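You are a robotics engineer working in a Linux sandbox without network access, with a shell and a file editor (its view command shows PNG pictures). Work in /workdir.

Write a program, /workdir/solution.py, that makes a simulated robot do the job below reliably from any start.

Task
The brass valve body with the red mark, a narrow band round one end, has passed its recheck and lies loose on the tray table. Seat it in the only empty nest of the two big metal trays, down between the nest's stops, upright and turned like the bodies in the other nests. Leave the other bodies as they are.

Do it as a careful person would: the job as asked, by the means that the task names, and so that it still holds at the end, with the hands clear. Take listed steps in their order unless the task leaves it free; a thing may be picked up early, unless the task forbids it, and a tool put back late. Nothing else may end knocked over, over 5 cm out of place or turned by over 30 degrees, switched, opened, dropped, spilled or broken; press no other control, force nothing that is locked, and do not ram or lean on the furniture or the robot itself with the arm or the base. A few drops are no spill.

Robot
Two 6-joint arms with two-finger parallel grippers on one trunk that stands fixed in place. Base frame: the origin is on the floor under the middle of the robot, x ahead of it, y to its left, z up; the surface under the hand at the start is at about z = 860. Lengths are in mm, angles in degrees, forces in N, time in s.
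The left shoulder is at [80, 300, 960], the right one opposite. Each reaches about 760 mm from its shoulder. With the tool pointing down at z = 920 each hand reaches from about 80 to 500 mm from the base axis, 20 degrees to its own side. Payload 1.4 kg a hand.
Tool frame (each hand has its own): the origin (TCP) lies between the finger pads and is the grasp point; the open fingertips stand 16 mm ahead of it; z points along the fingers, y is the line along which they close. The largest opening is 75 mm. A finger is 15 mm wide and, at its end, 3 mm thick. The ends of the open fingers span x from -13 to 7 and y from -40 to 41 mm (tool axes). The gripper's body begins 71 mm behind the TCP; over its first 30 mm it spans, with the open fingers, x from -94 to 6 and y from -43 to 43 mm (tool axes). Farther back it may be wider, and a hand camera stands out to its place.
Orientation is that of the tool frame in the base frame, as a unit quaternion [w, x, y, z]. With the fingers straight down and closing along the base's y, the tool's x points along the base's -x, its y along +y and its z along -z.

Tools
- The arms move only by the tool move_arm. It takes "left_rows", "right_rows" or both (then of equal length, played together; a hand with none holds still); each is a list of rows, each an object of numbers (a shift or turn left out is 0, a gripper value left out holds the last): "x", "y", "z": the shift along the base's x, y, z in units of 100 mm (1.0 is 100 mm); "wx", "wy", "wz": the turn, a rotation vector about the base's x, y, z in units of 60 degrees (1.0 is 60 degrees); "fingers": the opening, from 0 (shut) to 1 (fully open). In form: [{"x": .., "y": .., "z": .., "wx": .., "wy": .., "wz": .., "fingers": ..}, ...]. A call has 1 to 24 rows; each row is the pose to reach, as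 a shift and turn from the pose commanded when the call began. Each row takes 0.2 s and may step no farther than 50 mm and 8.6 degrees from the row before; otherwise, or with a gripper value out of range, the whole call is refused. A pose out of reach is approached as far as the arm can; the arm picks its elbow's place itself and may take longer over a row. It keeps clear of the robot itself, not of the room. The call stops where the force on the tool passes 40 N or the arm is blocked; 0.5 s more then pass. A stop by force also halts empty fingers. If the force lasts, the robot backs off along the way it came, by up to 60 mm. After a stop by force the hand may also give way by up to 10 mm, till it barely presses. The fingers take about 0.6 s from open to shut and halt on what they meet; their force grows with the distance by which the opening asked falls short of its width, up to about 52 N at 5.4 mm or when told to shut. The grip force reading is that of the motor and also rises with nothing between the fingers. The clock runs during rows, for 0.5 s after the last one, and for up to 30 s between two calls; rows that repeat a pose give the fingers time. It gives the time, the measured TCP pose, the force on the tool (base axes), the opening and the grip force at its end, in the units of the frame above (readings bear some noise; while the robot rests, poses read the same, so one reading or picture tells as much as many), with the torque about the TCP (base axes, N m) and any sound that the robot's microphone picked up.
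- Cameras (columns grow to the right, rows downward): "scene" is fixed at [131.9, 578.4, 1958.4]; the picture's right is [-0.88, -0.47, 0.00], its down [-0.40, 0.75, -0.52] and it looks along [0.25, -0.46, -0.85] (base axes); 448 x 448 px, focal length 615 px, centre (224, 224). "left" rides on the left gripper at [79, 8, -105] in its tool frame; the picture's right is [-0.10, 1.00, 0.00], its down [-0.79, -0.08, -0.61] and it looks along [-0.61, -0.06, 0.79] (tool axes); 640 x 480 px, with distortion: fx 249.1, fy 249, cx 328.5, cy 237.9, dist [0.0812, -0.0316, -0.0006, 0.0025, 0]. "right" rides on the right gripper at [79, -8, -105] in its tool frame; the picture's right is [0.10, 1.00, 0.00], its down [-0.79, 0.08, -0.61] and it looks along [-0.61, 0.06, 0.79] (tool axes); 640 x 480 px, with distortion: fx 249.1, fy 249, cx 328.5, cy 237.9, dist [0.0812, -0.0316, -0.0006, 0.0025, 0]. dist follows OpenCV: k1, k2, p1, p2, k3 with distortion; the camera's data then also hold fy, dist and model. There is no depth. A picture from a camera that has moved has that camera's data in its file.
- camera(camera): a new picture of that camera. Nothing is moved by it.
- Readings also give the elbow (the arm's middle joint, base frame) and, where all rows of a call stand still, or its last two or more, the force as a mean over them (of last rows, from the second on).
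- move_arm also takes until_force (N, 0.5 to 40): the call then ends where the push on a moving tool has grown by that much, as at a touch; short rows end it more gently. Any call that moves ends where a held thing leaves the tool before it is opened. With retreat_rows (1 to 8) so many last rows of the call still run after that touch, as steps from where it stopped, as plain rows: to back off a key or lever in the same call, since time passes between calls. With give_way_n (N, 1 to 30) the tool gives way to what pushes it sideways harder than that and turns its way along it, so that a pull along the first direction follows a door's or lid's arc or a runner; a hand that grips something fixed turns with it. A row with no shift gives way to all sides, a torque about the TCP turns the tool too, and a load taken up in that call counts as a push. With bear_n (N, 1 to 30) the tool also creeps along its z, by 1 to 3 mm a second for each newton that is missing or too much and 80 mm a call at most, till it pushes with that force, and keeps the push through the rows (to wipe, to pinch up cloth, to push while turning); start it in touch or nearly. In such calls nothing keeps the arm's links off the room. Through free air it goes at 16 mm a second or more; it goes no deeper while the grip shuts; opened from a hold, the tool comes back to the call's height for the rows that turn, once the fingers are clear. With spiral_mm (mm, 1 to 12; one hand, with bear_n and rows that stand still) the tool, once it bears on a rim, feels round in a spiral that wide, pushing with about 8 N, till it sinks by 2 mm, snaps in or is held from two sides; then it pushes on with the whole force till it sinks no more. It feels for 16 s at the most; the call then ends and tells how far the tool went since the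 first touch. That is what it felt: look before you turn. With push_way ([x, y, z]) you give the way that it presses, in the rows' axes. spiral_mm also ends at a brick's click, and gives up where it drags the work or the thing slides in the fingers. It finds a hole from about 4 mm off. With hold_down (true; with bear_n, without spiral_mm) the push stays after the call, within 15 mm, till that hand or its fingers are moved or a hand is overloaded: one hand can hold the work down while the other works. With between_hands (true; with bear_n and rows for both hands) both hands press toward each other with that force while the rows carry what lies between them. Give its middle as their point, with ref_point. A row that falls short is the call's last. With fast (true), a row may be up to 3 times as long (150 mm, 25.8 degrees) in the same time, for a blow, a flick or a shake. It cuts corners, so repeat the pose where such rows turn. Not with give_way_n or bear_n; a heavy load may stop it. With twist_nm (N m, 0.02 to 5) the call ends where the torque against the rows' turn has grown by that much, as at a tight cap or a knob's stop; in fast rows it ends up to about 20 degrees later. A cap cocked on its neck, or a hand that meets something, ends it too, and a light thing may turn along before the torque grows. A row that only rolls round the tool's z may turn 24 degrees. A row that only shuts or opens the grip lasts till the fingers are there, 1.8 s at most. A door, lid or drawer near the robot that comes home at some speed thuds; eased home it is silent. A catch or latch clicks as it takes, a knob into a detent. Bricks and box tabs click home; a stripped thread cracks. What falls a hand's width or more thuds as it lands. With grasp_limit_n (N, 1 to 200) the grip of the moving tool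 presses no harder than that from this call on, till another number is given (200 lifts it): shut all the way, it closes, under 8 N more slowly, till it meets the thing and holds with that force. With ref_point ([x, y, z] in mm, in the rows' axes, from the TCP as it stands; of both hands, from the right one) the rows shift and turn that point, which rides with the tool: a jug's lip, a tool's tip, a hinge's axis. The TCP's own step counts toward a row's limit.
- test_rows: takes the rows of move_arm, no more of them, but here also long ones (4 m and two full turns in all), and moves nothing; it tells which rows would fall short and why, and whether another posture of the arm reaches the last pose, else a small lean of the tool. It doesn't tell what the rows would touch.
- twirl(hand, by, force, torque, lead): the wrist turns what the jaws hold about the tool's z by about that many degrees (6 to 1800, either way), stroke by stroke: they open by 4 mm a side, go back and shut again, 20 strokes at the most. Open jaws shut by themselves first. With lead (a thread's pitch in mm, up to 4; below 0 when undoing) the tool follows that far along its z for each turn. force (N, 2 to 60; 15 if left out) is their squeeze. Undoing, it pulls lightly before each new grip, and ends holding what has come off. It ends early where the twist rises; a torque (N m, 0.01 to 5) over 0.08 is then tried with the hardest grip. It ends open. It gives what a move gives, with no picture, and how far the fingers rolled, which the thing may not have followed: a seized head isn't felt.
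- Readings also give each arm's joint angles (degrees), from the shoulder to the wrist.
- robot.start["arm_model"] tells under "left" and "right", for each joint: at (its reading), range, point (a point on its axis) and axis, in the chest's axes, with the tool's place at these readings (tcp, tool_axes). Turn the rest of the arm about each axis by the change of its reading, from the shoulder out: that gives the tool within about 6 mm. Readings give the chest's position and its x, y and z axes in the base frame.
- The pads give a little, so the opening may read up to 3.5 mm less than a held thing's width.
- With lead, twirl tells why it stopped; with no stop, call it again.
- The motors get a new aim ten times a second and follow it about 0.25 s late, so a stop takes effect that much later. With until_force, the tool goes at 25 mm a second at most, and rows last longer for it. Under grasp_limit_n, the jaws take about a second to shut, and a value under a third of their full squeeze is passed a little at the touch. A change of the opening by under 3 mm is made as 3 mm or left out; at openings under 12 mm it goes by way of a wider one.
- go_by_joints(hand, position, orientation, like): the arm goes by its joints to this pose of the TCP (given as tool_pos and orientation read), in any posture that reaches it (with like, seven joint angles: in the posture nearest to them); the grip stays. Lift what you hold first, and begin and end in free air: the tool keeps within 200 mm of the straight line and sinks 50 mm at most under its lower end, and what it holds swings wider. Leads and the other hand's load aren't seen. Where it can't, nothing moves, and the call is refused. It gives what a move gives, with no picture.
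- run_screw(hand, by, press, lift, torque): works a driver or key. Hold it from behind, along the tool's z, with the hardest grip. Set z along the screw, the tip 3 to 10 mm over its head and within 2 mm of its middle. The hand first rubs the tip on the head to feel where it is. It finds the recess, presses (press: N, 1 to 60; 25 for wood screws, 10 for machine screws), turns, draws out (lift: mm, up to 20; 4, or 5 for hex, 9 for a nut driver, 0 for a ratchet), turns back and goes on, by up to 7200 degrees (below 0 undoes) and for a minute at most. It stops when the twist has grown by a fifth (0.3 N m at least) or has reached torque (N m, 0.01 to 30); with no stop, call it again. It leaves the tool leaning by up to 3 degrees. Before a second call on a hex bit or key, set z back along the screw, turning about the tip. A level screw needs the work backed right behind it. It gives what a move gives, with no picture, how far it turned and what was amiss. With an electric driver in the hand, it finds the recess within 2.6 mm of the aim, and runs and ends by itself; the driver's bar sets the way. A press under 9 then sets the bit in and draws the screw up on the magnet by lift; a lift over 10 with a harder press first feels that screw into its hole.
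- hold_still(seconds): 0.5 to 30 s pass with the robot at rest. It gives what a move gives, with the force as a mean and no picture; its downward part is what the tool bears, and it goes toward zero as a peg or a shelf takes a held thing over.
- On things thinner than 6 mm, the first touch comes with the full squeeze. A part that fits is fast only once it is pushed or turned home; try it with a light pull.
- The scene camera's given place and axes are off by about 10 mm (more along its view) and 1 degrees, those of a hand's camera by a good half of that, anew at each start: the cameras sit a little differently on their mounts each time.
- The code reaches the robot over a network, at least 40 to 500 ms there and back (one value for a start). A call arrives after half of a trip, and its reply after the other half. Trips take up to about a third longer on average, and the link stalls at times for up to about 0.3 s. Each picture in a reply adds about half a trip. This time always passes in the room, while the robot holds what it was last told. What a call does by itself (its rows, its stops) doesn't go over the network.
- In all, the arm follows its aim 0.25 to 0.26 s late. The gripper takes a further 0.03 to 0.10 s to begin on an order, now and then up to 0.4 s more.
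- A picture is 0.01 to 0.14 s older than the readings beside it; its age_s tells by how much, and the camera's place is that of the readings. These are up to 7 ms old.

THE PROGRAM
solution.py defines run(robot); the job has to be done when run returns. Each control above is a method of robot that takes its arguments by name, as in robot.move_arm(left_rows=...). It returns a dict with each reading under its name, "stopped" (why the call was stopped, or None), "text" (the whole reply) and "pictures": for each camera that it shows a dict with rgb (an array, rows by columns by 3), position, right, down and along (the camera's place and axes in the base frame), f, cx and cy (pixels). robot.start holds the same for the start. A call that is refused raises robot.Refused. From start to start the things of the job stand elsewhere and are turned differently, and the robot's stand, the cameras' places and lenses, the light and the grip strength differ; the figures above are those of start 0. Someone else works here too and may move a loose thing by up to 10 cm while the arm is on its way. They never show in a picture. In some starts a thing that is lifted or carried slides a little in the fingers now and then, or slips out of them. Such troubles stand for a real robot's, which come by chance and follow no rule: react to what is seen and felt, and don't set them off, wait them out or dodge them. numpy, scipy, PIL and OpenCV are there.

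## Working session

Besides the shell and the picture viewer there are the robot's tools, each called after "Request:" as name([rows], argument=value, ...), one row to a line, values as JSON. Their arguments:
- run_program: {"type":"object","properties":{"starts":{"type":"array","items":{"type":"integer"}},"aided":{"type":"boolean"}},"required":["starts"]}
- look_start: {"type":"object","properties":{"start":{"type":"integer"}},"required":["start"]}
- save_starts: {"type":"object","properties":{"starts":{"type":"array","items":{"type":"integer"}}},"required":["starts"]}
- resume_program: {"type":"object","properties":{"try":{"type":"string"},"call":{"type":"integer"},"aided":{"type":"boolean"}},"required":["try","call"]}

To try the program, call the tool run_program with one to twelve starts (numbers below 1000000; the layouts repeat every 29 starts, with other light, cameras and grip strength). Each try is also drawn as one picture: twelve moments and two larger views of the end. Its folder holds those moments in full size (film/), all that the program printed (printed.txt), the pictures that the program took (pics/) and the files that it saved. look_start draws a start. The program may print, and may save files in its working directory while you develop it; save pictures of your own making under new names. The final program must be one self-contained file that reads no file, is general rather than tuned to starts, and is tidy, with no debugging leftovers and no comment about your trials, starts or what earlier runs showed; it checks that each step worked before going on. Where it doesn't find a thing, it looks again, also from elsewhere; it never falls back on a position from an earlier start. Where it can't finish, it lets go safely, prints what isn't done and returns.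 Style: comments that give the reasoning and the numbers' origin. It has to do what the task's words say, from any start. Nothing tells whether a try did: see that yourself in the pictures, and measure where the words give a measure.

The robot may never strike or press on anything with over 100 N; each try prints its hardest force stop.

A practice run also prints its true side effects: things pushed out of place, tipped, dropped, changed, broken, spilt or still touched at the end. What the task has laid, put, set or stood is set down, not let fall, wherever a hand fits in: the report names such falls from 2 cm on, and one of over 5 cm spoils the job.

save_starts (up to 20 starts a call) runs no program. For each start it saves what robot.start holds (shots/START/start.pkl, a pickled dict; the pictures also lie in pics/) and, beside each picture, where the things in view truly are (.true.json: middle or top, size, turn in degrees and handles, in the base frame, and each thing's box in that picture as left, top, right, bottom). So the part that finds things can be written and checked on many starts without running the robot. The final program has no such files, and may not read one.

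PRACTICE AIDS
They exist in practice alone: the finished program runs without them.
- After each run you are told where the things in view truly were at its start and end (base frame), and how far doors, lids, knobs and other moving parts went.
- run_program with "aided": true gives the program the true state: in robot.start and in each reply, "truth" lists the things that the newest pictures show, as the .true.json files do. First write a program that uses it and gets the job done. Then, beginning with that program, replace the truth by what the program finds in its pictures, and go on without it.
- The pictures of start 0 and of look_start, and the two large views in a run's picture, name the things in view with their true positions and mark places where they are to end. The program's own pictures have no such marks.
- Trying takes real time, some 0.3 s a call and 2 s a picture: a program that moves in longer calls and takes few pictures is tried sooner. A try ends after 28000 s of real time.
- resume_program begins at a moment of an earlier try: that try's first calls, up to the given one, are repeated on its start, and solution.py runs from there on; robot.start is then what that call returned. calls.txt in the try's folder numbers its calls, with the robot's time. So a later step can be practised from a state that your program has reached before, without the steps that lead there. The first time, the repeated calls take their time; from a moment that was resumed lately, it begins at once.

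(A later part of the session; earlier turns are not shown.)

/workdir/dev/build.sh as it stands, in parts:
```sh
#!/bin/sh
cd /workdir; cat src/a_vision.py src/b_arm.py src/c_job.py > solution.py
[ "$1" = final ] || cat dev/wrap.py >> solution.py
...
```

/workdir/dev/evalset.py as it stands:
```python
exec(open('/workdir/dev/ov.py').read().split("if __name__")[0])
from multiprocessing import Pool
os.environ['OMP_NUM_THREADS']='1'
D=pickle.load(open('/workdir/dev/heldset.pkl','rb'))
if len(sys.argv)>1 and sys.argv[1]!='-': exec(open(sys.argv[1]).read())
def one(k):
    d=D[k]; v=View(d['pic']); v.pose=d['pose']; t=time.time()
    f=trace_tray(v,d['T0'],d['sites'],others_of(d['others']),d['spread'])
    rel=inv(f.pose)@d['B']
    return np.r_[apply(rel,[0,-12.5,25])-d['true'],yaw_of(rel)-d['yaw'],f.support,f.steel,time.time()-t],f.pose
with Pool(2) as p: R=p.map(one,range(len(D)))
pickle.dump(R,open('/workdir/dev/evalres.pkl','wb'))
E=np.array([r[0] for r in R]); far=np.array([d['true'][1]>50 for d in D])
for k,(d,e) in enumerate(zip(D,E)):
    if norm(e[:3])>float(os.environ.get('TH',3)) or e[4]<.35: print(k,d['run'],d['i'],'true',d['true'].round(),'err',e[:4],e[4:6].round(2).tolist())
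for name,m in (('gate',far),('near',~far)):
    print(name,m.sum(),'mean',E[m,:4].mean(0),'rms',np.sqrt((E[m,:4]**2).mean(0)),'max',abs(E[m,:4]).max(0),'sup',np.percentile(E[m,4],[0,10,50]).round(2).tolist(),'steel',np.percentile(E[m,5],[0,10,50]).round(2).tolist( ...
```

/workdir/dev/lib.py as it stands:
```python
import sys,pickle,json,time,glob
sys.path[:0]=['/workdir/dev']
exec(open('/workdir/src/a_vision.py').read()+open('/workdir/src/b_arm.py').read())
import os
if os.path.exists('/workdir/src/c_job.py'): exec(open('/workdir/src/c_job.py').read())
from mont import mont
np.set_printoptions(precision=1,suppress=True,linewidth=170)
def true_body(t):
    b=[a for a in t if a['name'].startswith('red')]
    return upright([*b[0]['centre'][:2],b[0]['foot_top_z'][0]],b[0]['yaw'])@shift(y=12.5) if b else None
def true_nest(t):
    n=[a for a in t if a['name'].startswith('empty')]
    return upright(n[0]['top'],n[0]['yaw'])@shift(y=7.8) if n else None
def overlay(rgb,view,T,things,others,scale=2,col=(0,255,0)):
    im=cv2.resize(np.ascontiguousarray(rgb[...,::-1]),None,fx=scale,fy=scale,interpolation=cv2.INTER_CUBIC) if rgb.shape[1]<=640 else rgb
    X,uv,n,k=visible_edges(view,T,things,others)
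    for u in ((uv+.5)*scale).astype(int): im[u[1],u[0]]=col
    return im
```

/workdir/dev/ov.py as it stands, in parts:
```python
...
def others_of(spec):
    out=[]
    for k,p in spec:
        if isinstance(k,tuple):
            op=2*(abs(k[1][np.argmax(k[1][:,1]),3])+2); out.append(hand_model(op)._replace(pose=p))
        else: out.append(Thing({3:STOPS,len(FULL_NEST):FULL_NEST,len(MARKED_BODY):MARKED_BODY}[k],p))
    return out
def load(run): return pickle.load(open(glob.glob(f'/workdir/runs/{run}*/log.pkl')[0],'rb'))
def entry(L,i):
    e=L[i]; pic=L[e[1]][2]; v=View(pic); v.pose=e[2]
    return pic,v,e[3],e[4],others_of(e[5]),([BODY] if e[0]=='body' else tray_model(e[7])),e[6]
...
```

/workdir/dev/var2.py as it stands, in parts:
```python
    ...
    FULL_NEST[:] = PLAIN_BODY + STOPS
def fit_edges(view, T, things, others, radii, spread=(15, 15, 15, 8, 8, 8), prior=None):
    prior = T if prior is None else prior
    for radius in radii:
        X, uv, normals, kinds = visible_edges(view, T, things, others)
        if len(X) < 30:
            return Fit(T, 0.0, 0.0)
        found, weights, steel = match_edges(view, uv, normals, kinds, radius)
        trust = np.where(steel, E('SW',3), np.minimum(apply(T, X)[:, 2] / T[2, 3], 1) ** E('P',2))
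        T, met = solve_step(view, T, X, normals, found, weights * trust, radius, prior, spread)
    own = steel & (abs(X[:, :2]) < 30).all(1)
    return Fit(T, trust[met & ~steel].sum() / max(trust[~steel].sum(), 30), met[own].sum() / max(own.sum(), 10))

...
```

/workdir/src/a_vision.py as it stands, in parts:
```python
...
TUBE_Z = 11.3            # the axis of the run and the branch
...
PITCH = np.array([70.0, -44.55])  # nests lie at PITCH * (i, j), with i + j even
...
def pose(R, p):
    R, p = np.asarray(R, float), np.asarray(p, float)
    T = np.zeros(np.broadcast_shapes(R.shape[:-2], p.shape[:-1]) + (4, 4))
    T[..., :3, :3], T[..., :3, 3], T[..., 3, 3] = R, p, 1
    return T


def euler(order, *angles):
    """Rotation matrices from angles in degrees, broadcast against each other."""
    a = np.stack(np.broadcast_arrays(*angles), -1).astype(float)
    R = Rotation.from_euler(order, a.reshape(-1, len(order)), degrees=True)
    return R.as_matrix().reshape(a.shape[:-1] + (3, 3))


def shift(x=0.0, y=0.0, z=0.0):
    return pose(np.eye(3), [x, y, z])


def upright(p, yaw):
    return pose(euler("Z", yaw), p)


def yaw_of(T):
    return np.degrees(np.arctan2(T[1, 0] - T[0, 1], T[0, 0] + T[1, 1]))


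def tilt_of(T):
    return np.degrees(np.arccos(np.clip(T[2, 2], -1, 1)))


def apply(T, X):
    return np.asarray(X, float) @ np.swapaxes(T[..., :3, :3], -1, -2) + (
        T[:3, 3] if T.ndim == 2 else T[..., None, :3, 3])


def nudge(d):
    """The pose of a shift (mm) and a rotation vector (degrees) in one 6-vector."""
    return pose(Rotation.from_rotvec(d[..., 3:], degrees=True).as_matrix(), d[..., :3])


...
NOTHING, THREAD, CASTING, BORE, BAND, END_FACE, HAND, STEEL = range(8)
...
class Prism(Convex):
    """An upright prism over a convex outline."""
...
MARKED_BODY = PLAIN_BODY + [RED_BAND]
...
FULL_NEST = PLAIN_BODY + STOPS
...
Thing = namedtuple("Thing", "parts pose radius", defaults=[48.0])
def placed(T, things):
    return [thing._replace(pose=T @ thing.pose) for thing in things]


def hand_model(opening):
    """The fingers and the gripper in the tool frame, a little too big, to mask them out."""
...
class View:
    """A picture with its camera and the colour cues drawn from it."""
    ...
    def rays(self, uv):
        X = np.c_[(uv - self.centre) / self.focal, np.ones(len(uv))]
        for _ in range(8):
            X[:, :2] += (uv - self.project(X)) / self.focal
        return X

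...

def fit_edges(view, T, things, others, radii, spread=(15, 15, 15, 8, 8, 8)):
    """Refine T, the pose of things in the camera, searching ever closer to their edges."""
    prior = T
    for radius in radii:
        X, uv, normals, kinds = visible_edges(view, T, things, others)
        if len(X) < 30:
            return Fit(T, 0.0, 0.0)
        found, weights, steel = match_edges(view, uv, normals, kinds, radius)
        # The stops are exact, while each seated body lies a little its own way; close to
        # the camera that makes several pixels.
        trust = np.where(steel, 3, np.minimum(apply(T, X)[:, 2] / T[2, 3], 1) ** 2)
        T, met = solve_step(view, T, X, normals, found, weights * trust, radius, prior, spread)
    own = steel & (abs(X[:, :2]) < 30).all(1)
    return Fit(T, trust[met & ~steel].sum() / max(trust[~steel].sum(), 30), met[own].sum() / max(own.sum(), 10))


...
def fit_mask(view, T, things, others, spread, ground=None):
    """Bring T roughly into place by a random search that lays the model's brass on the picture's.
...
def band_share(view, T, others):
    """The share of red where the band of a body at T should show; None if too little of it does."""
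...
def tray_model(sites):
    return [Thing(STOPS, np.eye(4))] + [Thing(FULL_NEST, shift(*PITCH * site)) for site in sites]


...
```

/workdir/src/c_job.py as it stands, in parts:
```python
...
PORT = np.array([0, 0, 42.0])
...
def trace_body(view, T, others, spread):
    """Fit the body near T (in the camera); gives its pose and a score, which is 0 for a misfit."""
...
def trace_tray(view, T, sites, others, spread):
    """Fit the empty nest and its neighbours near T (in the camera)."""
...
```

View /workdir/dev/a.png

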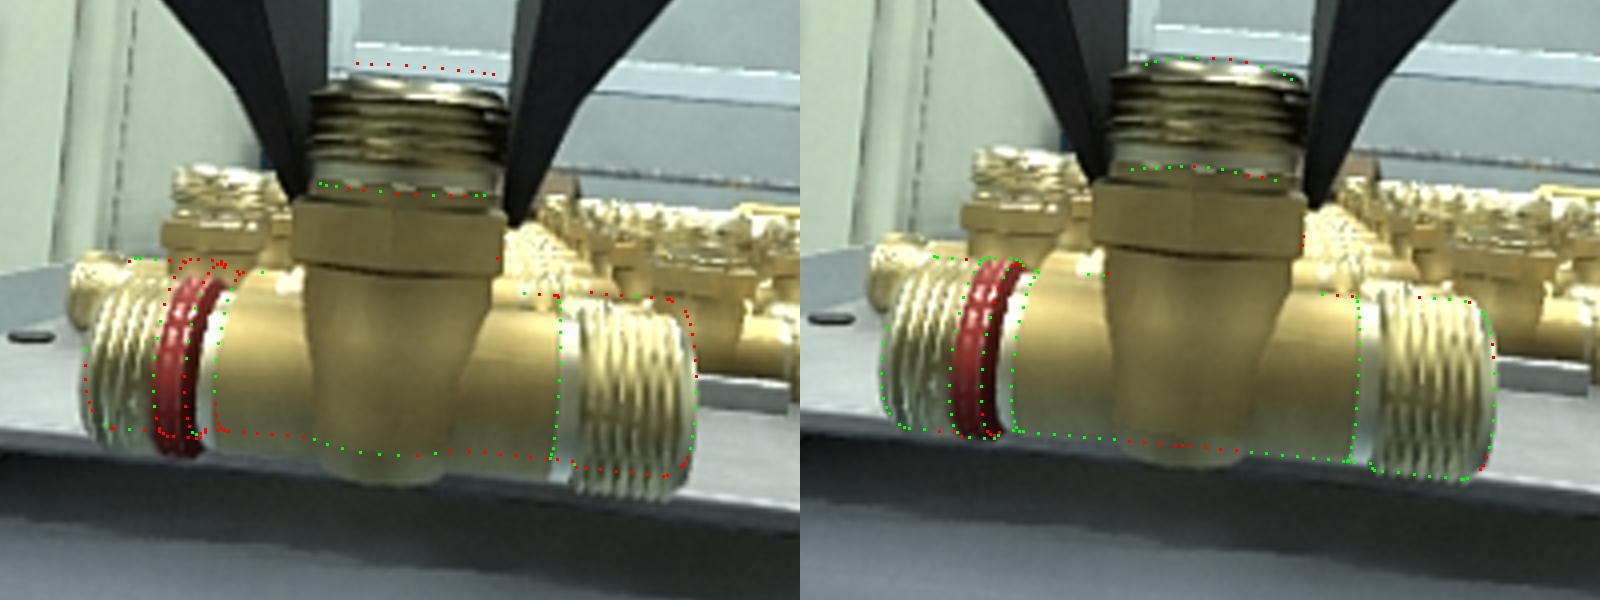

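```bash
cd /workdir; python3 - <<'EOF'
s=open('src/a_vision.py').read()
s=s.replace("""def fit_edges(view, T, things, others, radii, spread=(15, 15, 15, 8, 8, 8)):""","""def fit_edges(view, T, things, others, radii, spread=(15, 15, 15, 8, 8, 8), prior=None):""")
s=s.replace("""    prior = T
    for radius in radii:""","""    prior = T if prior is None else prior
    for radius in radii:""")
open('src/a_vision.py','w').write(s)
EOF
cat > dev/t20.py <<'EOF'
exec(open('/workdir/dev/ov.py').read().split("if __name__")[0])
from multiprocessing import Pool
E=lambda k,d: float(os.environ.get(k,d))
D=pickle.load(open('/workdir/dev/heldset.pkl','rb')); R=pickle.load(open('/workdir/dev/evalres.pkl','rb'))
BODY0=BODY
if E('SEAM',0):
    c=np.radians(np.arange(30,360,60))
    BODY=Thing(MARKED_BODY+[Prism(15.8*np.c_[np.cos(c),np.sin(c)],(27.3-E('SEAM',0),27.3),BORE)],np.eye(4))
def err(d,N,B):
    rel=inv(N)@B
    e=apply(rel,[0,-12.5,25])-d['true']; v=apply(rel,PORT)-inv(N)[:3,3]; v=v[:2]/norm(v[:2])
    return np.r_[e[:2]@v, e[1]*v[0]-e[0]*v[1], e[2], yaw_of(rel)-d['yaw'], tilt_of(rel)-d['tilt']]
exec(open(sys.argv[1]).read())
def one(a):
    k,slide=a
    d=D[k]; v=View(d['pic']); v.pose=d['pose']; t=time.time()
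    oth=others_of(d['others'])[:1]; hand=oth[0].pose
    oth=oth+placed(d['T0'],tray_model(d['sites']))
    T0=d['Bfirst']; jaws=(inv(T0)@hand)[:3,1]
    if slide and k not in (22,23,24,25,53,54,62,63):
        rng=np.random.default_rng(k); a,b=rng.uniform(0,2*np.pi,2)
        T0=T0@shift(*PORT)@nudge(np.r_[3*np.cos(b)*np.cross(jaws,[0,0,1])+[0,0,3*abs(np.sin(b))],11*(np.cos(a)*jaws+[0,0,np.sin(a)])])@shift(*-PORT)
    T,s=trace_held(v,T0,hand,oth)
    return np.r_[err(d,R[k][1],T),s,time.time()-t]
for slide in (0,1):
    with Pool(2) as p: o=np.array(p.map(one,[(k,slide) for k in range(len(D))]))
    print('slide',slide,'mean',o[:,:5].mean(0),'rms',np.sqrt((o[:,:5]**2).mean(0)),'max',abs(o[:,:5]).max(0),'score',np.percentile(o[:,5],[0,10,50]).round(2).tolist(),'t',o[:,6].mean().round(1))
    if not slide: print(' real',*[o[k,:5] for k in (22,23,25,53,54,63)])
    else: print(' bad',*[f'{k}:{o[k,:5]}' for k in np.nonzero((abs(o[:,3:5]).max(1)>5.5))[0][:8]])
EOF
cat > dev/h0.py <<'EOF'
def trace_held(view,T,hand,others):
    return trace_body(view,T,others,(4,4,4,5,5,6))
EOF
cat > dev/h1.py <<'EOF'
def trace_held(view,T,hand,others):
    starts=[T@upright([0,0,-drop],yaw) for yaw in (0,-10,10) for drop in (0,2.5)]
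    starts.append(fit_mask(view,T,[BODY],others,(4,4,4,5,5,6)))
    sp=(E('S1',4),)*3+(E('S2',4),)*2+(E('S3',6),)
    fits=[fit_edges(view,S,[BODY],others,(5,4,3,2,2),sp,T) for S in starts]
    f=max(fits,key=lambda f:f.support+0.03*(f is fits[0]))
    return f.pose,f.support
EOF
export OMP_NUM_THREADS=1; python3 dev/t20.py dev/h0.py; python3 dev/t20.py dev/h1.py; SEAM=0.6 python3 dev/t20.py dev/h1.py
```

```text
slide 0 mean [0.5 0.4 0.5 0.1 1.2] rms [1.9 1.  1.  1.3 3.1] max [ 9.6  4.3  3.8  6.8 20. ] score [1.12, 1.24, 1.39] t 0.9
 real [ 2.7  0.1 -3.3  0.6 11.8] [-2.2  1.2  1.8  1.2 10.5] [-5.6  0.8  2.5 -1.  20. ] [ 3.8  0.6 -0.7  3.1  2.7] [9.6 1.5 0.9 6.1 3.5] [ 5.1  4.3 -3.8  6.8  5.7]
slide 1 mean [ 2.5  0.6  0.1 -0.   6.2] rms [5.5 1.7 2.5 6.5 8.6] max [16.9  4.9  6.9 22.6 26.9] score [0.0, 0.0, 1.23] t 0.9
 bad 1:[ 6.1  0.6  2.6 -0.8 10.5] 2:[-3.5  1.1  3.4  9.9 -1.3] 3:[-4.8  0.6 -1.5  6.6  2.4] 4:[-4.9 -0.  -1.7 -1.4  8.3] 5:[ 4.7  0.2 -3.5 -2.5  6.9] 6:[-4.4 -0.1  5.1  2.2 26.9] 8:[ 7.7 -0.5 -1.7  9.2  0.2] 11:[ 2.7  1.5 -3.1  7.4  5.3]
slide 0 mean [ 0.4  0.4  0.5 -0.1  0.8] rms [1.5 0.9 0.8 0.9 1.3] max [6.4 2.5 2.6 3.2 3.8] score [0.43, 0.49, 0.57] t 1.8
 real [-1.1  0.2  0.7 -0.   2.7] [-0.2  0.9  0.8  0.7  3. ] [-0.7  0.4  0.7 -0.5  3.8] [2.6 1.7 0.8 3.1 2. ] [6.4 1.4 0.7 3.2 1.7] [ 2.2  0.2  0.  -0.3  0.9]
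slide 1 mean [ 0.5  0.5  0.5 -0.1  4.1] rms [2.7 1.4 1.5 2.7 5.9] max [ 7.7  3.8  3.2  5.9 13.1] score [0.36, 0.42, 0.52] t 1.7
 bad 1:[ 3.6  0.3  2.2 -0.2  9.3] 4:[-2.3 -0.  -2.6 -2.   8.7] 6:[-0.8  0.   2.3 -2.1 11.5] 7:[ 3.1 -1.6  0.1 -5.3  9. ] 8:[-1.3  0.7  2.   4.   7.7] 16:[ 0.1 -2.6  1.8 -1.3  8.3] 17:[ 3.9 -0.5 -0.  -2.3 -6.8] 18:[-4.4  1.7  2.5  0.8 11.6]
slide 0 mean [ 0.5  0.4  0.5 -0.2  0.2] rms [1.4 0.9 0.8 1.  0.6] max [6.4 2.3 2.7 3.3 1.7] score [0.36, 0.45, 0.55] t 1.5
 real [-0.4  0.2  0.1  0.1  0. ] [0.8 1.1 0.4 1.4 0.6] [ 0.1  0.3  0.4 -0.6  1.6] [2.5 1.6 0.8 3.1 1.4] [6.4 1.5 0.7 3.3 1.7] [ 2.2  0.4  0.  -0.2  0.4]
slide 1 mean [ 0.7  0.4  0.5 -0.3  2.9] rms [2.6 1.2 1.4 2.5 5.1] max [ 8.8  3.7  3.6  5.6 13.1] score [0.32, 0.37, 0.48] t 2.0
 bad 1:[ 5.8  0.9  2.2 -0.6  7.8] 4:[-2.5 -0.1 -2.4 -1.3  6.2] 6:[-0.8 -0.3  2.3 -2.1 11.9] 7:[ 1.6 -1.4  1.3 -4.2  8.6] 8:[-1.4  0.6  2.   3.9  7.8] 11:[-3.9  1.5 -2.5  5.6  0.1] 16:[ 3.3 -3.4  2.2 -2.8 10.5] 18:[-4.5  1.5  2.4  0.5 11.1]
```

```bash
cd /workdir; cat > dev/h2.py <<'EOF'
def trace_held(view,T,hand,others):
    jaws=(inv(T)@hand)[:3,1]
    turns=[(0,0)]+[(10*np.cos(a),10*np.sin(a)) for a in np.arange(6)*np.pi/3]
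    starts=[T@shift(*PORT)@nudge(np.r_[0,0,0,tip*jaws+[0,0,yaw]])@shift(*-PORT) for yaw,tip in turns]
    starts.append(fit_mask(view,T,[BODY],others,(4,4,4,5,5,6)))
    sp=(E('S1',4),)*3+(E('S2',4),)*2+(E('S3',6),)
    fits=[fit_edges(view,S,[BODY],others,(6,4,3,2),sp) for S in starts]
    f=max(fits,key=lambda f:f.support+0.03*(f is fits[0]))
    f=fit_edges(view,f.pose,[BODY],others,(3,2,2),sp)
    return f.pose,f.support
EOF
export OMP_NUM_THREADS=1 SEAM=0.6; S1=10 S2=12 S3=14 python3 dev/t20.py dev/h1.py;  S1=6 S2=6 S3=8 python3 dev/t20.py dev/h2.py
```

```text
slide 0 mean [ 0.5  0.4  0.4 -0.1  0.1] rms [1.5 0.9 0.8 1.1 1. ] max [5.  2.3 2.8 3.1 7.2] score [0.4, 0.46, 0.55] t 2.0
 real [-0.2  0.1 -0.1  0.1 -0.3] [1.  1.1 0.3 1.5 0.1] [ 0.3  0.3  0.1 -0.5  0.6] [2.2 1.1 0.3 2.5 0.6] [5.  1.1 0.6 2.  1.1] [ 2.1  0.3  0.  -0.4  0.5]
slide 1 mean [ 0.6  0.4  0.4 -0.1  0.4] rms [1.7 0.9 0.9 1.4 1.5] max [5.1 2.4 2.5 3.8 8.7] score [0.37, 0.44, 0.55] t 1.7
 bad 80:[3.6 1.7 0.9 1.9 7.3] 82:[ 1.1 -0.5 -0.4 -2.   8.7]
slide 0 mean [ 0.5  0.3  0.4 -0.2  0.1] rms [1.4 0.9 0.8 1.1 1.1] max [5.7 2.3 2.8 3.2 7.6] score [0.41, 0.46, 0.55] t 1.4
 real [-0.1  0.1 -0.2  0.2 -0.4] [ 0.9  1.1  0.2  1.4 -0. ] [ 0.4  0.3  0.  -0.5  0.4] [ 2.2  0.9 -0.   2.4  0.8] [ 5.7  0.1 -0.6  1.7 -3.3] [ 2.   0.3  0.1 -0.5  0.5]
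slide 1 mean [ 0.6  0.3  0.4 -0.3  0.1] rms [1.4 0.9 0.8 1.2 0.9] max [5.7 2.4 2.5 3.  3.3] score [0.37, 0.44, 0.55] t 2.0
 bad
```

```bash
cd /workdir; cat > dev/t22.py <<'EOF'
exec(open('/workdir/dev/ov.py').read().split("if __name__")[0])
c=np.radians(np.arange(30,360,60))
B2=Thing(MARKED_BODY+[Prism(15.8*np.c_[np.cos(c),np.sin(c)],(26.7,27.3),BORE)],np.eye(4))
o=[]
for run in sorted(glob.glob('/workdir/runs/014*/log.pkl')):
    L=pickle.load(open(run,'rb')); op=75
    for i,e in enumerate(L):
        if e[0]=='move': op=e[8]
        if e[0]=='body' and op>50 and i%2:
            pic,v,T0,T,oth,things,_=entry(L,i)
            a=fit_edges(v,T,[BODY],oth,(2,2))
            if a.support<.5 or (band_share(v,T,oth) or 1)<.3: continue
            b=fit_edges(v,T,[B2],oth,(3,2,2)); eye=inv(T)[:3,3]
            o.append([np.degrees(np.arctan2(eye[2]-27,norm(eye[:2]))),norm(eye),a.support,b.support,tilt_of(v.pose@a.pose),tilt_of(v.pose@b.pose)])
o=np.array(o); np.set_printoptions(precision=2)
for lo,hi in ((-90,8),(8,20),(20,35),(35,90)):
    m=(o[:,0]>lo)&(o[:,0]<=hi); print(lo,hi,m.sum(),o[m].mean(0))
EOF
export OMP_NUM_THREADS=1; python3 dev/t22.py; cat > dev/var3.py <<'EOF'
c=np.radians(np.arange(30,360,60))
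FULL_NEST.insert(0,Prism(15.8*np.c_[np.cos(c),np.sin(c)],(26.7,27.3),BORE))
def others_of(spec):
    out=[]
    for k,p in spec:
        if isinstance(k,tuple):
            op=2*(abs(k[1][np.argmax(k[1][:,1]),3])+2); out.append(hand_model(op)._replace(pose=p))
        else: out.append(Thing(MARKED_BODY,p))
    return out
EOF
TH=4 python3 dev/evalset.py dev/var3.py
```

```text
-90 8 8 [  4.55 133.75   0.56   0.55   0.71   0.59]
8 20 12 [ 16.01 189.06   0.6    0.58   1.23   1.14]
20 35 48 [ 30.76 253.96   0.7    0.62   1.39   1.46]
35 90 25 [ 42.49 210.36   0.7    0.62   1.49   1.5 ]
22 013_start11 75 true [ 1. 99. 39.] err [-0.1 -2.7 -3.3  0.6] [0.61, 0.0]
23 013_start11 80 true [  3. -10.  48.] err [ 0.8 -4.1 -2.5  0.6] [0.61, 0.8]
25 013_start11 93 true [-3. -9. 28.] err [-0.1 -3.7 -2.7 -0.3] [0.67, 0.93]
54 014_start2 80 true [ -4. -13.  44.] err [ 4.5 -4.5 -0.2  2.4] [0.35, 0.67]
63 014_start22 218 true [-4. -7. 42.] err [-1.3 -6.8 -4.6  7.8] [0.35, 0.8]
gate 26 mean [-0.   0.3  0.8  0.3] rms [1.4 1.4 1.4 0.9] max [3.3 2.7 3.3 3. ] sup [0.4, 0.41, 0.46] steel [0.0, 0.71, 0.85] t 2.9
near 64 mean [ 0.6 -0.5  0.1 -0.1] rms [1.3 1.6 0.9 1.2] max [4.5 6.8 4.6 7.8] sup [0.35, 0.39, 0.49] steel [0.65, 0.69, 0.8] t 3.34
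```

```bash
cd /workdir; for f in runs/01[1-4]*/trace.txt; do grep -H -B2 -A8 "STOPPED" $f | grep "STOPPED\|#pic\|move" | cut -c1-150 | sed 's/runs.0//; s/.trace.txt//'; done | cut -c1-135 | head -90
```

```text
11_start22:STOPPED stopped in row 6 (left hand): the held thing left the tool; the commanded pose is now the measured one clock: 189.8
11_start22-  move r [ 464.6 -174.2  968.7] [17.3 30. ] err [-185.7   99.8  -92.4] 69.3 q [ 51.  52.  55. 107.   9.   1.] drift [ -87.4
11_start22-#pic 174 call 168 right ([563.0, -157.0, 885.0], 32.0, 0)
11_start22:STOPPED stopped in row 2 (right hand): the force on the tool passed its limit at 40 N (the readings are from after the stop
13_start11-  body 48 score 1.69 sup 0.8 band 0.88 moved [ 0.6  1.2  1.7 -1.  -0.2 -3. ] at [ 395.4 -167.4  881. ] -152.0
13_start11:STOPPED stopped in row 8 (right hand): the held thing left the tool; the commanded pose is now the measured one
13_start11-  move r [ 420.5 -167.   970.6] [79.3 59.5] err [-1.3  1.2 -1.2] 0.4 q [  3.   8.  96.  52. -58. -64.] drift [ 0.  -0.1 -0.
13_start11-  move r [ 327.2 -180.   970. ] [24.1 30. ] err [-1.   1.4  0.7] 0.3 q [ 24. -14. 107.  56.  -2.   2.] drift [-0.1 -0.1 -0.
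13_start11-#pic 51 call 31 right ([411.0, -141.0, 885.0], -171.0, 0)
13_start11-  body 52 score 1.69 sup 0.85 band None moved [-15.   -6.   -0.7  -0.2  -0.6   9.1] at [ 417.6 -154.   859.3] -170.9
13_start11-  body 53 score 1.68 sup 0.85 band None moved [ 8.4 -8.  -0.8 -0.3 -0.5 -2.8] at [ 417.6 -153.9  859.2] -170.8
13_start11-  body 54 score 0.0 sup 0.54 band 0.0 moved [  4.3 -22.1  -1.8   0.1   0.7 -32.1] at [ 419.1 -153.   858.2] -80.1
13_start14-  move l [422.8  67.7 927.6] [-59.6  25.1] err [0.4 0.4 0. ] 0.1 q [-31.  23.  76.  60.  11.  26.] drift [-0.  -0.2  0.2 -0
13_start14:STOPPED stopped in row 8 (left hand): the held thing left the tool; the commanded pose is now the measured one
13_start14-  move l [443.3  94.3 970.6] [-30.4  27.3] err [-0.1  1.  -2. ] 0.3 q [-28.  19.  73.  62.   0.   1.] drift [-0.1  0.  -0.3
13_start14-  move l [359.  139.6 970. ] [-28.2  30. ] err [ 2.8 -1.7  3.1] 0.5 q [-28.  -4.  99.  56.  -1.  -1.] drift [-0.  -0.1  0.1
13_start14-#pic 41 call 30 left ([415.0, 74.0, 885.0], -46.0, 0)
13_start14-  body 42 score 0.0 sup 0.2 band 0.27 moved [ 0.7 -1.4  2.5 -0.2 -0.3 -0.9] at [422.2  78.5 862.5] 95.1
13_start14-  body 43 score 1.5 sup 0.64 band None moved [-5.4 -2.3 -0.5 -0.5 -0.1 13.7] at [441.2  76.1 859.5] -46.3
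13_start14-  body 44 score 1.47 sup 0.66 band None moved [16.2 -7.1  0.6 -0.2  0.2 -9.9] at [439.8  77.4 860.6] -45.9
13_start22-  move r [ 574.5 -221.9  928.4] [13.3 25.3] err [ 0.8 -0.5 -0.2] 0.2 q [ 8. 44. 43. 69. -3. -4.] drift [-0.1 -0.  -0.3  0.3
13_start22:STOPPED stopped in row 1 (right hand): the held thing left the tool; the commanded pose is now the measured one
13_start22-  move r [ 559.6 -225.7  970.6] [13.3 25.2] err [-0.4 -0.2 -0.2] 0.1 q [ 8. 41. 39. 77. -3. -4.] drift [-0.1  0.1 -0.5  0.4
13_start22-  move r [ 300. -380.  990.] [-18.  15.] err [ 1.2 -0.2  1.8] 0.5 q [-18.  -9.  97.  79.  -1.   0.] drift [-0.1  0.2 -0.4  
13_start8-  move r [ 400.3 -137.3  928.2] [ 5.9 25. ] err [ 0.2 -1.   1.2] 0.4 q [27. 11. 92. 60. 10. 20.] drift [ 0.  -0.  -0.  -0.1 
13_start8:STOPPED stopped in row 12 (right hand): the held thing left the tool; the commanded pose is now the measured one
13_start8-  move r [ 410.3 -259.8  970.6] [-47.4  26.3] err [-0.8  0.4 -1.3] 0.5 q [11.  9. 85. 78. 23. 56.] drift [ 0.1 -0.1 -0.  -0.
13_start8-  move r [ 311.1 -279.5  970. ] [ 4.7 30. ] err [2.2 0.4 1.9] 0.6 q [  5. -24. 115.  64.   2.   1.] drift [-0.1 -0.1  0.1 -0
13_start8-#pic 39 call 29 right ([385.0, -223.0, 885.0], 166.0, 0)
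13_start8-  body 40 score 1.62 sup 0.82 band None moved [ 0.8 -9.5 -0.8  0.  -0.9 -1.8] at [ 411.9 -231.   859.2] 166.2
13_start8-  body 41 score 1.02 sup 0.37 band None moved [ 9.3 -8.9 -4.4  0.8  3.8 -4.3] at [ 424.8 -228.8  855.6] -172.3
13_start8-  body 42 score 0.0 sup 0.51 band 0.0 moved [  2.2 -15.5  -3.3  -1.1   0.5 -19.5] at [ 415.5 -229.3  856.7] -103.5
14_start2-  tray 80 sup 0.27 steel 0.38 moved [-1.4 -0.3  0.3  0.  -0.2  0.3] sites 12
14_start2-  move r [540.1   8.9 940.4] [38.1 62.1] err [2.1 0.4 1.8] 0.3 q [32. 28. 86.  7. -4. -5.] drift [ 0.  -0.   0.   0.2  0.1  
14_start2:STOPPED stopped in row 3 (right hand): the held thing left the tool; the commanded pose is now the measured one
14_start2-  move r [531.4  -0.6 970.6] [37.9 66.5] err [ 0.3  0.4 -1.6] 0.3 q [32. 22. 92.  3. -4. -5.] drift [-0.  -0.1 -0.1  0.4 -0.
14_start2-  move r [468.2 -38.  970. ] [32.7 30. ] err [-0.5 -2.7 -1. ] 0.7 q [33. 29. 60. 65.  0.  1.] drift [ 0.  -0.2 -0.   0.1 -0.
14_start2-#pic 84 call 57 right ([539.0, 14.0, 885.0], 72.0, 0)
14_start2-  body 85 score 1.45 sup 0.62 band None moved [16.4 -6.  -2.2  1.  -0.2  0.3] at [546.6  25.2 857.8] 72.3
14_start2-  body 86 score 1.43 sup 0.62 band None moved [ -6.8 -10.7  -2.3   1.   -0.1  12.1] at [546.7  25.2 857.7] 72.1
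14_start2-  body 87 score 0.0 sup 0.41 band 0.0 moved [-7.2 -6.  -6.3  0.  -0.4 29.8] at [551.5  27.8 853.7] -18.2
14_start22-  body 42 score 1.6 sup 0.7 band None moved [-0.6  0.1  0.8 -0.   0.8  0.2] at [ 518.2 -171.5  881.4] 35.4
14_start22:STOPPED stopped in row 2 (right hand): the held thing left the tool; the commanded pose is now the measured one
14_start22-  move r [ 507.1 -179.4  970.6] [35.4 25.8] err [ 0.3 -0.5 -0. ] 0.2 q [ 13.  29.  58.  70. -10. -19.] drift [-0.  -0.2 -0.
14_start22-  move r [ 413.2 -200.1  970. ] [15.8 30. ] err [ 3.5 -2.1  3.7] 0.7 q [15.  2. 93. 56. -1.  0.] drift [ 0.2 -0.2  0.2  0.1
14_start22-#pic 45 call 30 right ([513.0, -176.0, 885.0], 34.0, 0)
14_start22-  body 46 score 1.54 sup 0.7 band None moved [ 14.2  -7.1  -1.    0.6   0.8 -12.1] at [ 518.9 -164.3  859. ] 35.9
14_start22-  body 47 score 1.51 sup 0.69 band None moved [-6.8  1.3 -3.1  0.3  0.1 -0.2] at [ 522.8 -163.   856.9] 35.8
14_start22-  body 48 score 0.85 sup 0.34 band None moved [-20.3 -10.7  -4.2  -1.1   2.4   5.3] at [ 531.1 -183.9  855.8] 173.3
14_start22-  body 142 score 1.55 sup 0.68 band None moved [-0.2  0.5  0.4 -0.2 -0.  -0.2] at [576.3  16.8 884.7] 133.7
14_start22:STOPPED stopped in row 3 (left hand): the held thing left the tool; the commanded pose is now the measured one
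14_start22-  move l [559.2  21.2 970.6] [-16.4  54.9] err [-1.1 -1.2  2.7] 0.5 q [-32.  29.  69.  25. -12.  -9.] drift [-0.1 -0.3  0.2
14_start22-  move l [479.3  69.1 970. ] [-28.8  30. ] err [-1.6 -0.7  1.5] 0.1 q [-29.  27.  61.  60.  -0.   1.] drift [-0.  -0.1  0.2
14_start22-#pic 145 call 106 left ([575.0, 24.0, 885.0], 131.0, 0)
14_start22-  body 146 score 1.56 sup 0.72 band None moved [10.6 -4.3 -3.1 -0.  -0.2 -1.1] at [566.8   6.8 856.9] 130.9
14_start22-  body 147 score 1.57 sup 0.72 band None moved [-16.8  -5.5  -2.5   0.1  -0.3  -1.2] at [566.    7.2 857.5] 130.8
14_start22-  body 148 score 0.0 sup 0.28 band None moved [1.9 2.6 5.4 5.8 1.2 7.9] at [563.1  33.1 865.4] -4.1
14_start22:STOPPED stopped in row 6 (left hand): the held thing left the tool; the commanded pose is now the measured one
14_start22-  move l [553.5  21.4 970.6] [-24.4  55.8] err [ 1.  -0.3  2.6] 0.6 q [-31.  27.  74.  21.  -6.  -4.] drift [-0.  -0.1  0. 
14_start22-  move l [479.4  64.8 970. ] [-29.3  30. ] err [-0.5 -0.5  0. ] 0.1 q [-29.  28.  60.  60.  -1.   1.] drift [ 0.  -0.1  0.1
14_start22-#pic 247 call 181 left ([574.0, 27.0, 885.0], 118.0, 0)
14_start22-  body 248 score 1.59 sup 0.75 band 0.44 moved [-1.3 -6.4 -3.7  1.   1.4 -4. ] at [561.5   8.  856.3] 116.0
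14_start22-  body 249 score 0.0 sup 0.29 band None moved [ 13.5 -11.1   5.    0.8  -3.6 -14.2] at [571.2  27.3 865. ] -26.2
14_start22-  body 250 score 1.59 sup 0.74 band 0.45 moved [ 21.5  -1.3  -4.    1.1   1.5 -16. ] at [561.9   7.8 856. ] 116.0
14_start22-  body 267 score 1.56 sup 0.69 band None moved [ 0.3  0.5  0.2 -0.5 -0.1 -0. ] at [563.3  13.7 886.2] 116.5
14_start22:STOPPED stopped in row 5 (left hand): the held thing left the tool; the commanded pose is now the measured one
14_start22-  move l [486.1  66.2 970. ] [-28.8  30. ] err [ 0.6  0.1 -1.4] 0.3 q [-29.  29.  59.  60.  -0.   1.] drift [ 0.1  0.  -0.1
14_start22-#pic 269 call 196 left ([528.0, 10.0, 886.0], 121.0, 82)
14_start22-  body 270 score 1.14 sup 0.41 band None moved [ 9.1  2.   1.7 -0.1  0.6  0.3] at [533.8  11.3 861.7] -59.7
14_start22-  body 271 score 0.0 sup 0.24 band 0.03 moved [-2.1  1.7  0.3 -0.  -0.1 -3.2] at [515.6   6.3 860.3] 80.8
14_start22-  body 272 score 0.0 sup 0.28 band 0.0 moved [-10.1   2.3   0.9   7.5   1.7   1.3] at [537.7   5.3 860.9] -154.7
14_start22-  body 273 score 1.16 sup 0.42 band None moved [ -5.2  -1.7  -5.3   2.5  -2.7 -24.6] at [542.3   4.9 854.7] -60.6
```

```bash
cd /workdir; grep -n "body 267" runs/014_start22/trace.txt; n=$(grep -n "body 267" runs/014_start22/trace.txt | cut -d: -f1); sed -n "$((n-6)),$((n+14))p" runs/014_start22/trace.txt | cut -c1-190; sed -n 190,197p runs/014_start22/calls.txt | cut -c1-200; S=1.3 python3 dev/ov.py 014_start22 266 269
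```

```text
368:  body 267 score 1.56 sup 0.69 band None moved [ 0.3  0.5  0.2 -0.5 -0.1 -0. ] at [563.3  13.7 886.2] 116.5
  body 264 score 1.48 sup 0.65 band None moved [ 0.3  0.8  0.3 -0.1  0.4  0.5] at [561.3  15.2 861.5] 116.7
  calib [-0.   1.2 -0.9  1.9  0.  -0.8] mount [ 5.4  3.4 -8.9  1.1 -0.2  0. ] seen [561.3  15.5 861. ] 116.8 tilt 0.3
  fingers 0 28.0 59.2 [559.5  16.8 901.9]
  bear 2.6 [560.   15.2 904.4] [-34.   -0.1  52.8]
  move l [560.   15.2 926.4] [-34.   52.8] err [1.1 0.4 0.9] 0.4 q [-29.  33.  73.  19.   4.   4.] drift [ 0.1  0.   0.1  0.   0.3 -0.1] w 28.0 F [-1.8, 0.8, -6.1] 
#pic 266 call 191 left ([575.0, 25.0, 908.0], 118.0, 1)
  body 267 score 1.56 sup 0.69 band None moved [ 0.3  0.5  0.2 -0.5 -0.1 -0. ] at [563.3  13.7 886.2] 116.5
  HOLD [ 1.5  0.  41.2] [-150.5   -0.4   51.9] in nest 
STOPPED stopped in row 5 (left hand): the held thing left the tool; the commanded pose is now the measured one
  bear 0.0 [578.5  15.9 964.2] [-16.8  -1.   56.6]
  fingers 1 74.9 0.0 [578.2  15.7 963.8]
  move l [486.1  66.2 970. ] [-28.8  30. ] err [ 0.6  0.1 -1.4] 0.3 q [-29.  29.  59.  60.  -0.   1.] drift [ 0.1  0.  -0.1  0.2  0.3  0.1] w 74.9 F [1.5, -0.8, 0.0] 
#pic 269 call 196 left ([528.0, 10.0, 886.0], 121.0, 82)
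  body 270 score 1.14 sup 0.41 band None moved [ 9.1  2.   1.7 -0.1  0.6  0.3] at [533.8  11.3 861.7] -59.7
  body 271 score 0.0 sup 0.24 band 0.03 moved [-2.1  1.7  0.3 -0.  -0.1 -3.2] at [515.6   6.3 860.3] 80.8
  body 272 score 0.0 sup 0.28 band 0.0 moved [-10.1   2.3   0.9   7.5   1.7   1.3] at [537.7   5.3 860.9] -154.7
  body 273 score 1.16 sup 0.42 band None moved [ -5.2  -1.7  -5.3   2.5  -2.7 -24.6] at [542.3   4.9 854.7] -60.6
  calib [ 0.   1.2 -1.7  3.4  1.6 -0.2] mount [ 5.4  3.4 -8.9  1.1 -0.2  0. ] seen [534.2   0.3 856.8] -61.9 tilt 2.7
PLAN body [532.4   1.1 856.8] -62 left turn 0 lean 42 (array([423.1, -18.2, 861.9]), 28)
  move l [511.2  40.7 966.8] [-61.9  40. ] err [-1.6  0.3 -1.9] 0.5 q [-25.  32.  57.  54.  21.  30.] drift [ 0.1 -0.  -0.2  0.2  0.3  0.1] w 74.9 F [0.5, -1.7, 1.4] 
#pic 275 call 198 left ([528.0, 10.0, 886.0], 121.0, 82)
190 399.0 s move_arm
191 399.4 s camera
192 402.5 s move_arm
193 404.0 s move_arm
194 405.8 s move_arm
195 408.3 s move_arm
196 408.6 s camera
197 414.5 s move_arm
```

View /workdir/dev/a.png

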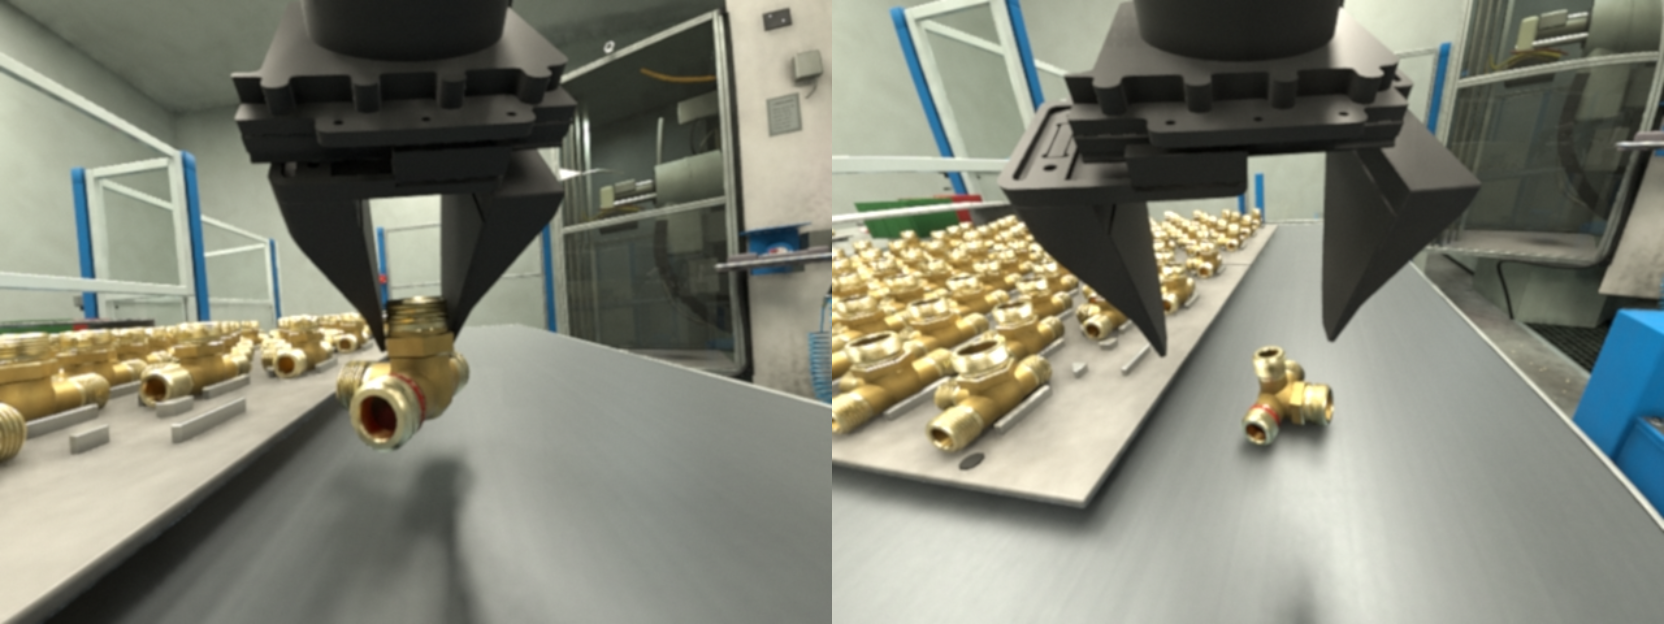

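```bash
cd /workdir; cat > dev/t23.py <<'EOF'
exec(open('/workdir/dev/ov.py').read().split("if __name__")[0])
L=pickle.load(open('/workdir/runs/014_start22/log.pkl','rb'))
pic,v,T0,T,oth,things,_=entry(L,270)
nest=oth[1].pose; sites=[tuple((inv(nest)@o.pose)[:2,3]/PITCH) for o in oth[2:]]
f=trace_tray(v,nest,sites,oth[:1],(10,10,10,2,2,3)); print(f.support,f.steel); N=f.pose
for px in ((1085,505),(1200,330),(900,470)):
    uv=np.array([[639-(px[0]-832)/1.3,479-px[1]/1.3]]); r=v.rays(uv)[0]; d=(N[:3,3]@N[:3,2])/(r@N[:3,2]); print(apply(inv(N),r*d))
hub=shift(z=TUBE_Z); LY=hub@pose(euler('ZX',180,-82),[0,0,0])@inv(hub)
oth=oth[:1]+placed(N,tray_model(sites))
for i in (270,273):
    T2,s=trace_body(v,L[i][4]@LY,oth,(10,10,10,3,3,10)); print(s,(inv(N)@T2).round(2),tilt_of(inv(N)@T2),apply(inv(N)@T2,[0,0,TUBE_Z]))
EOF
python3 dev/t23.py
```

```text
0.5273675507722834 0.8732394366197183
[124.9  59.5   0. ]
[-68.6  53.7  -0. ]
[122.7 -59.2   0. ]
1.5489527149161355 [[  1.    0.    0.2  18.2]
 [ -0.2   0.1   1.  131.2]
 [  0.   -1.    0.1  -7.8]
 [  0.    0.    0.    1. ]] 81.79963645479506 [ 20.9 142.1  -6.2]
1.5788086986205525 [[  1.    0.    0.2  15.4]
 [ -0.2   0.1   1.  131. ]
 [ -0.   -1.    0.1  -9.7]
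 [  0.    0.    0.    1. ]] 81.82807359073755 [ 18.2 141.9  -8.1]
```

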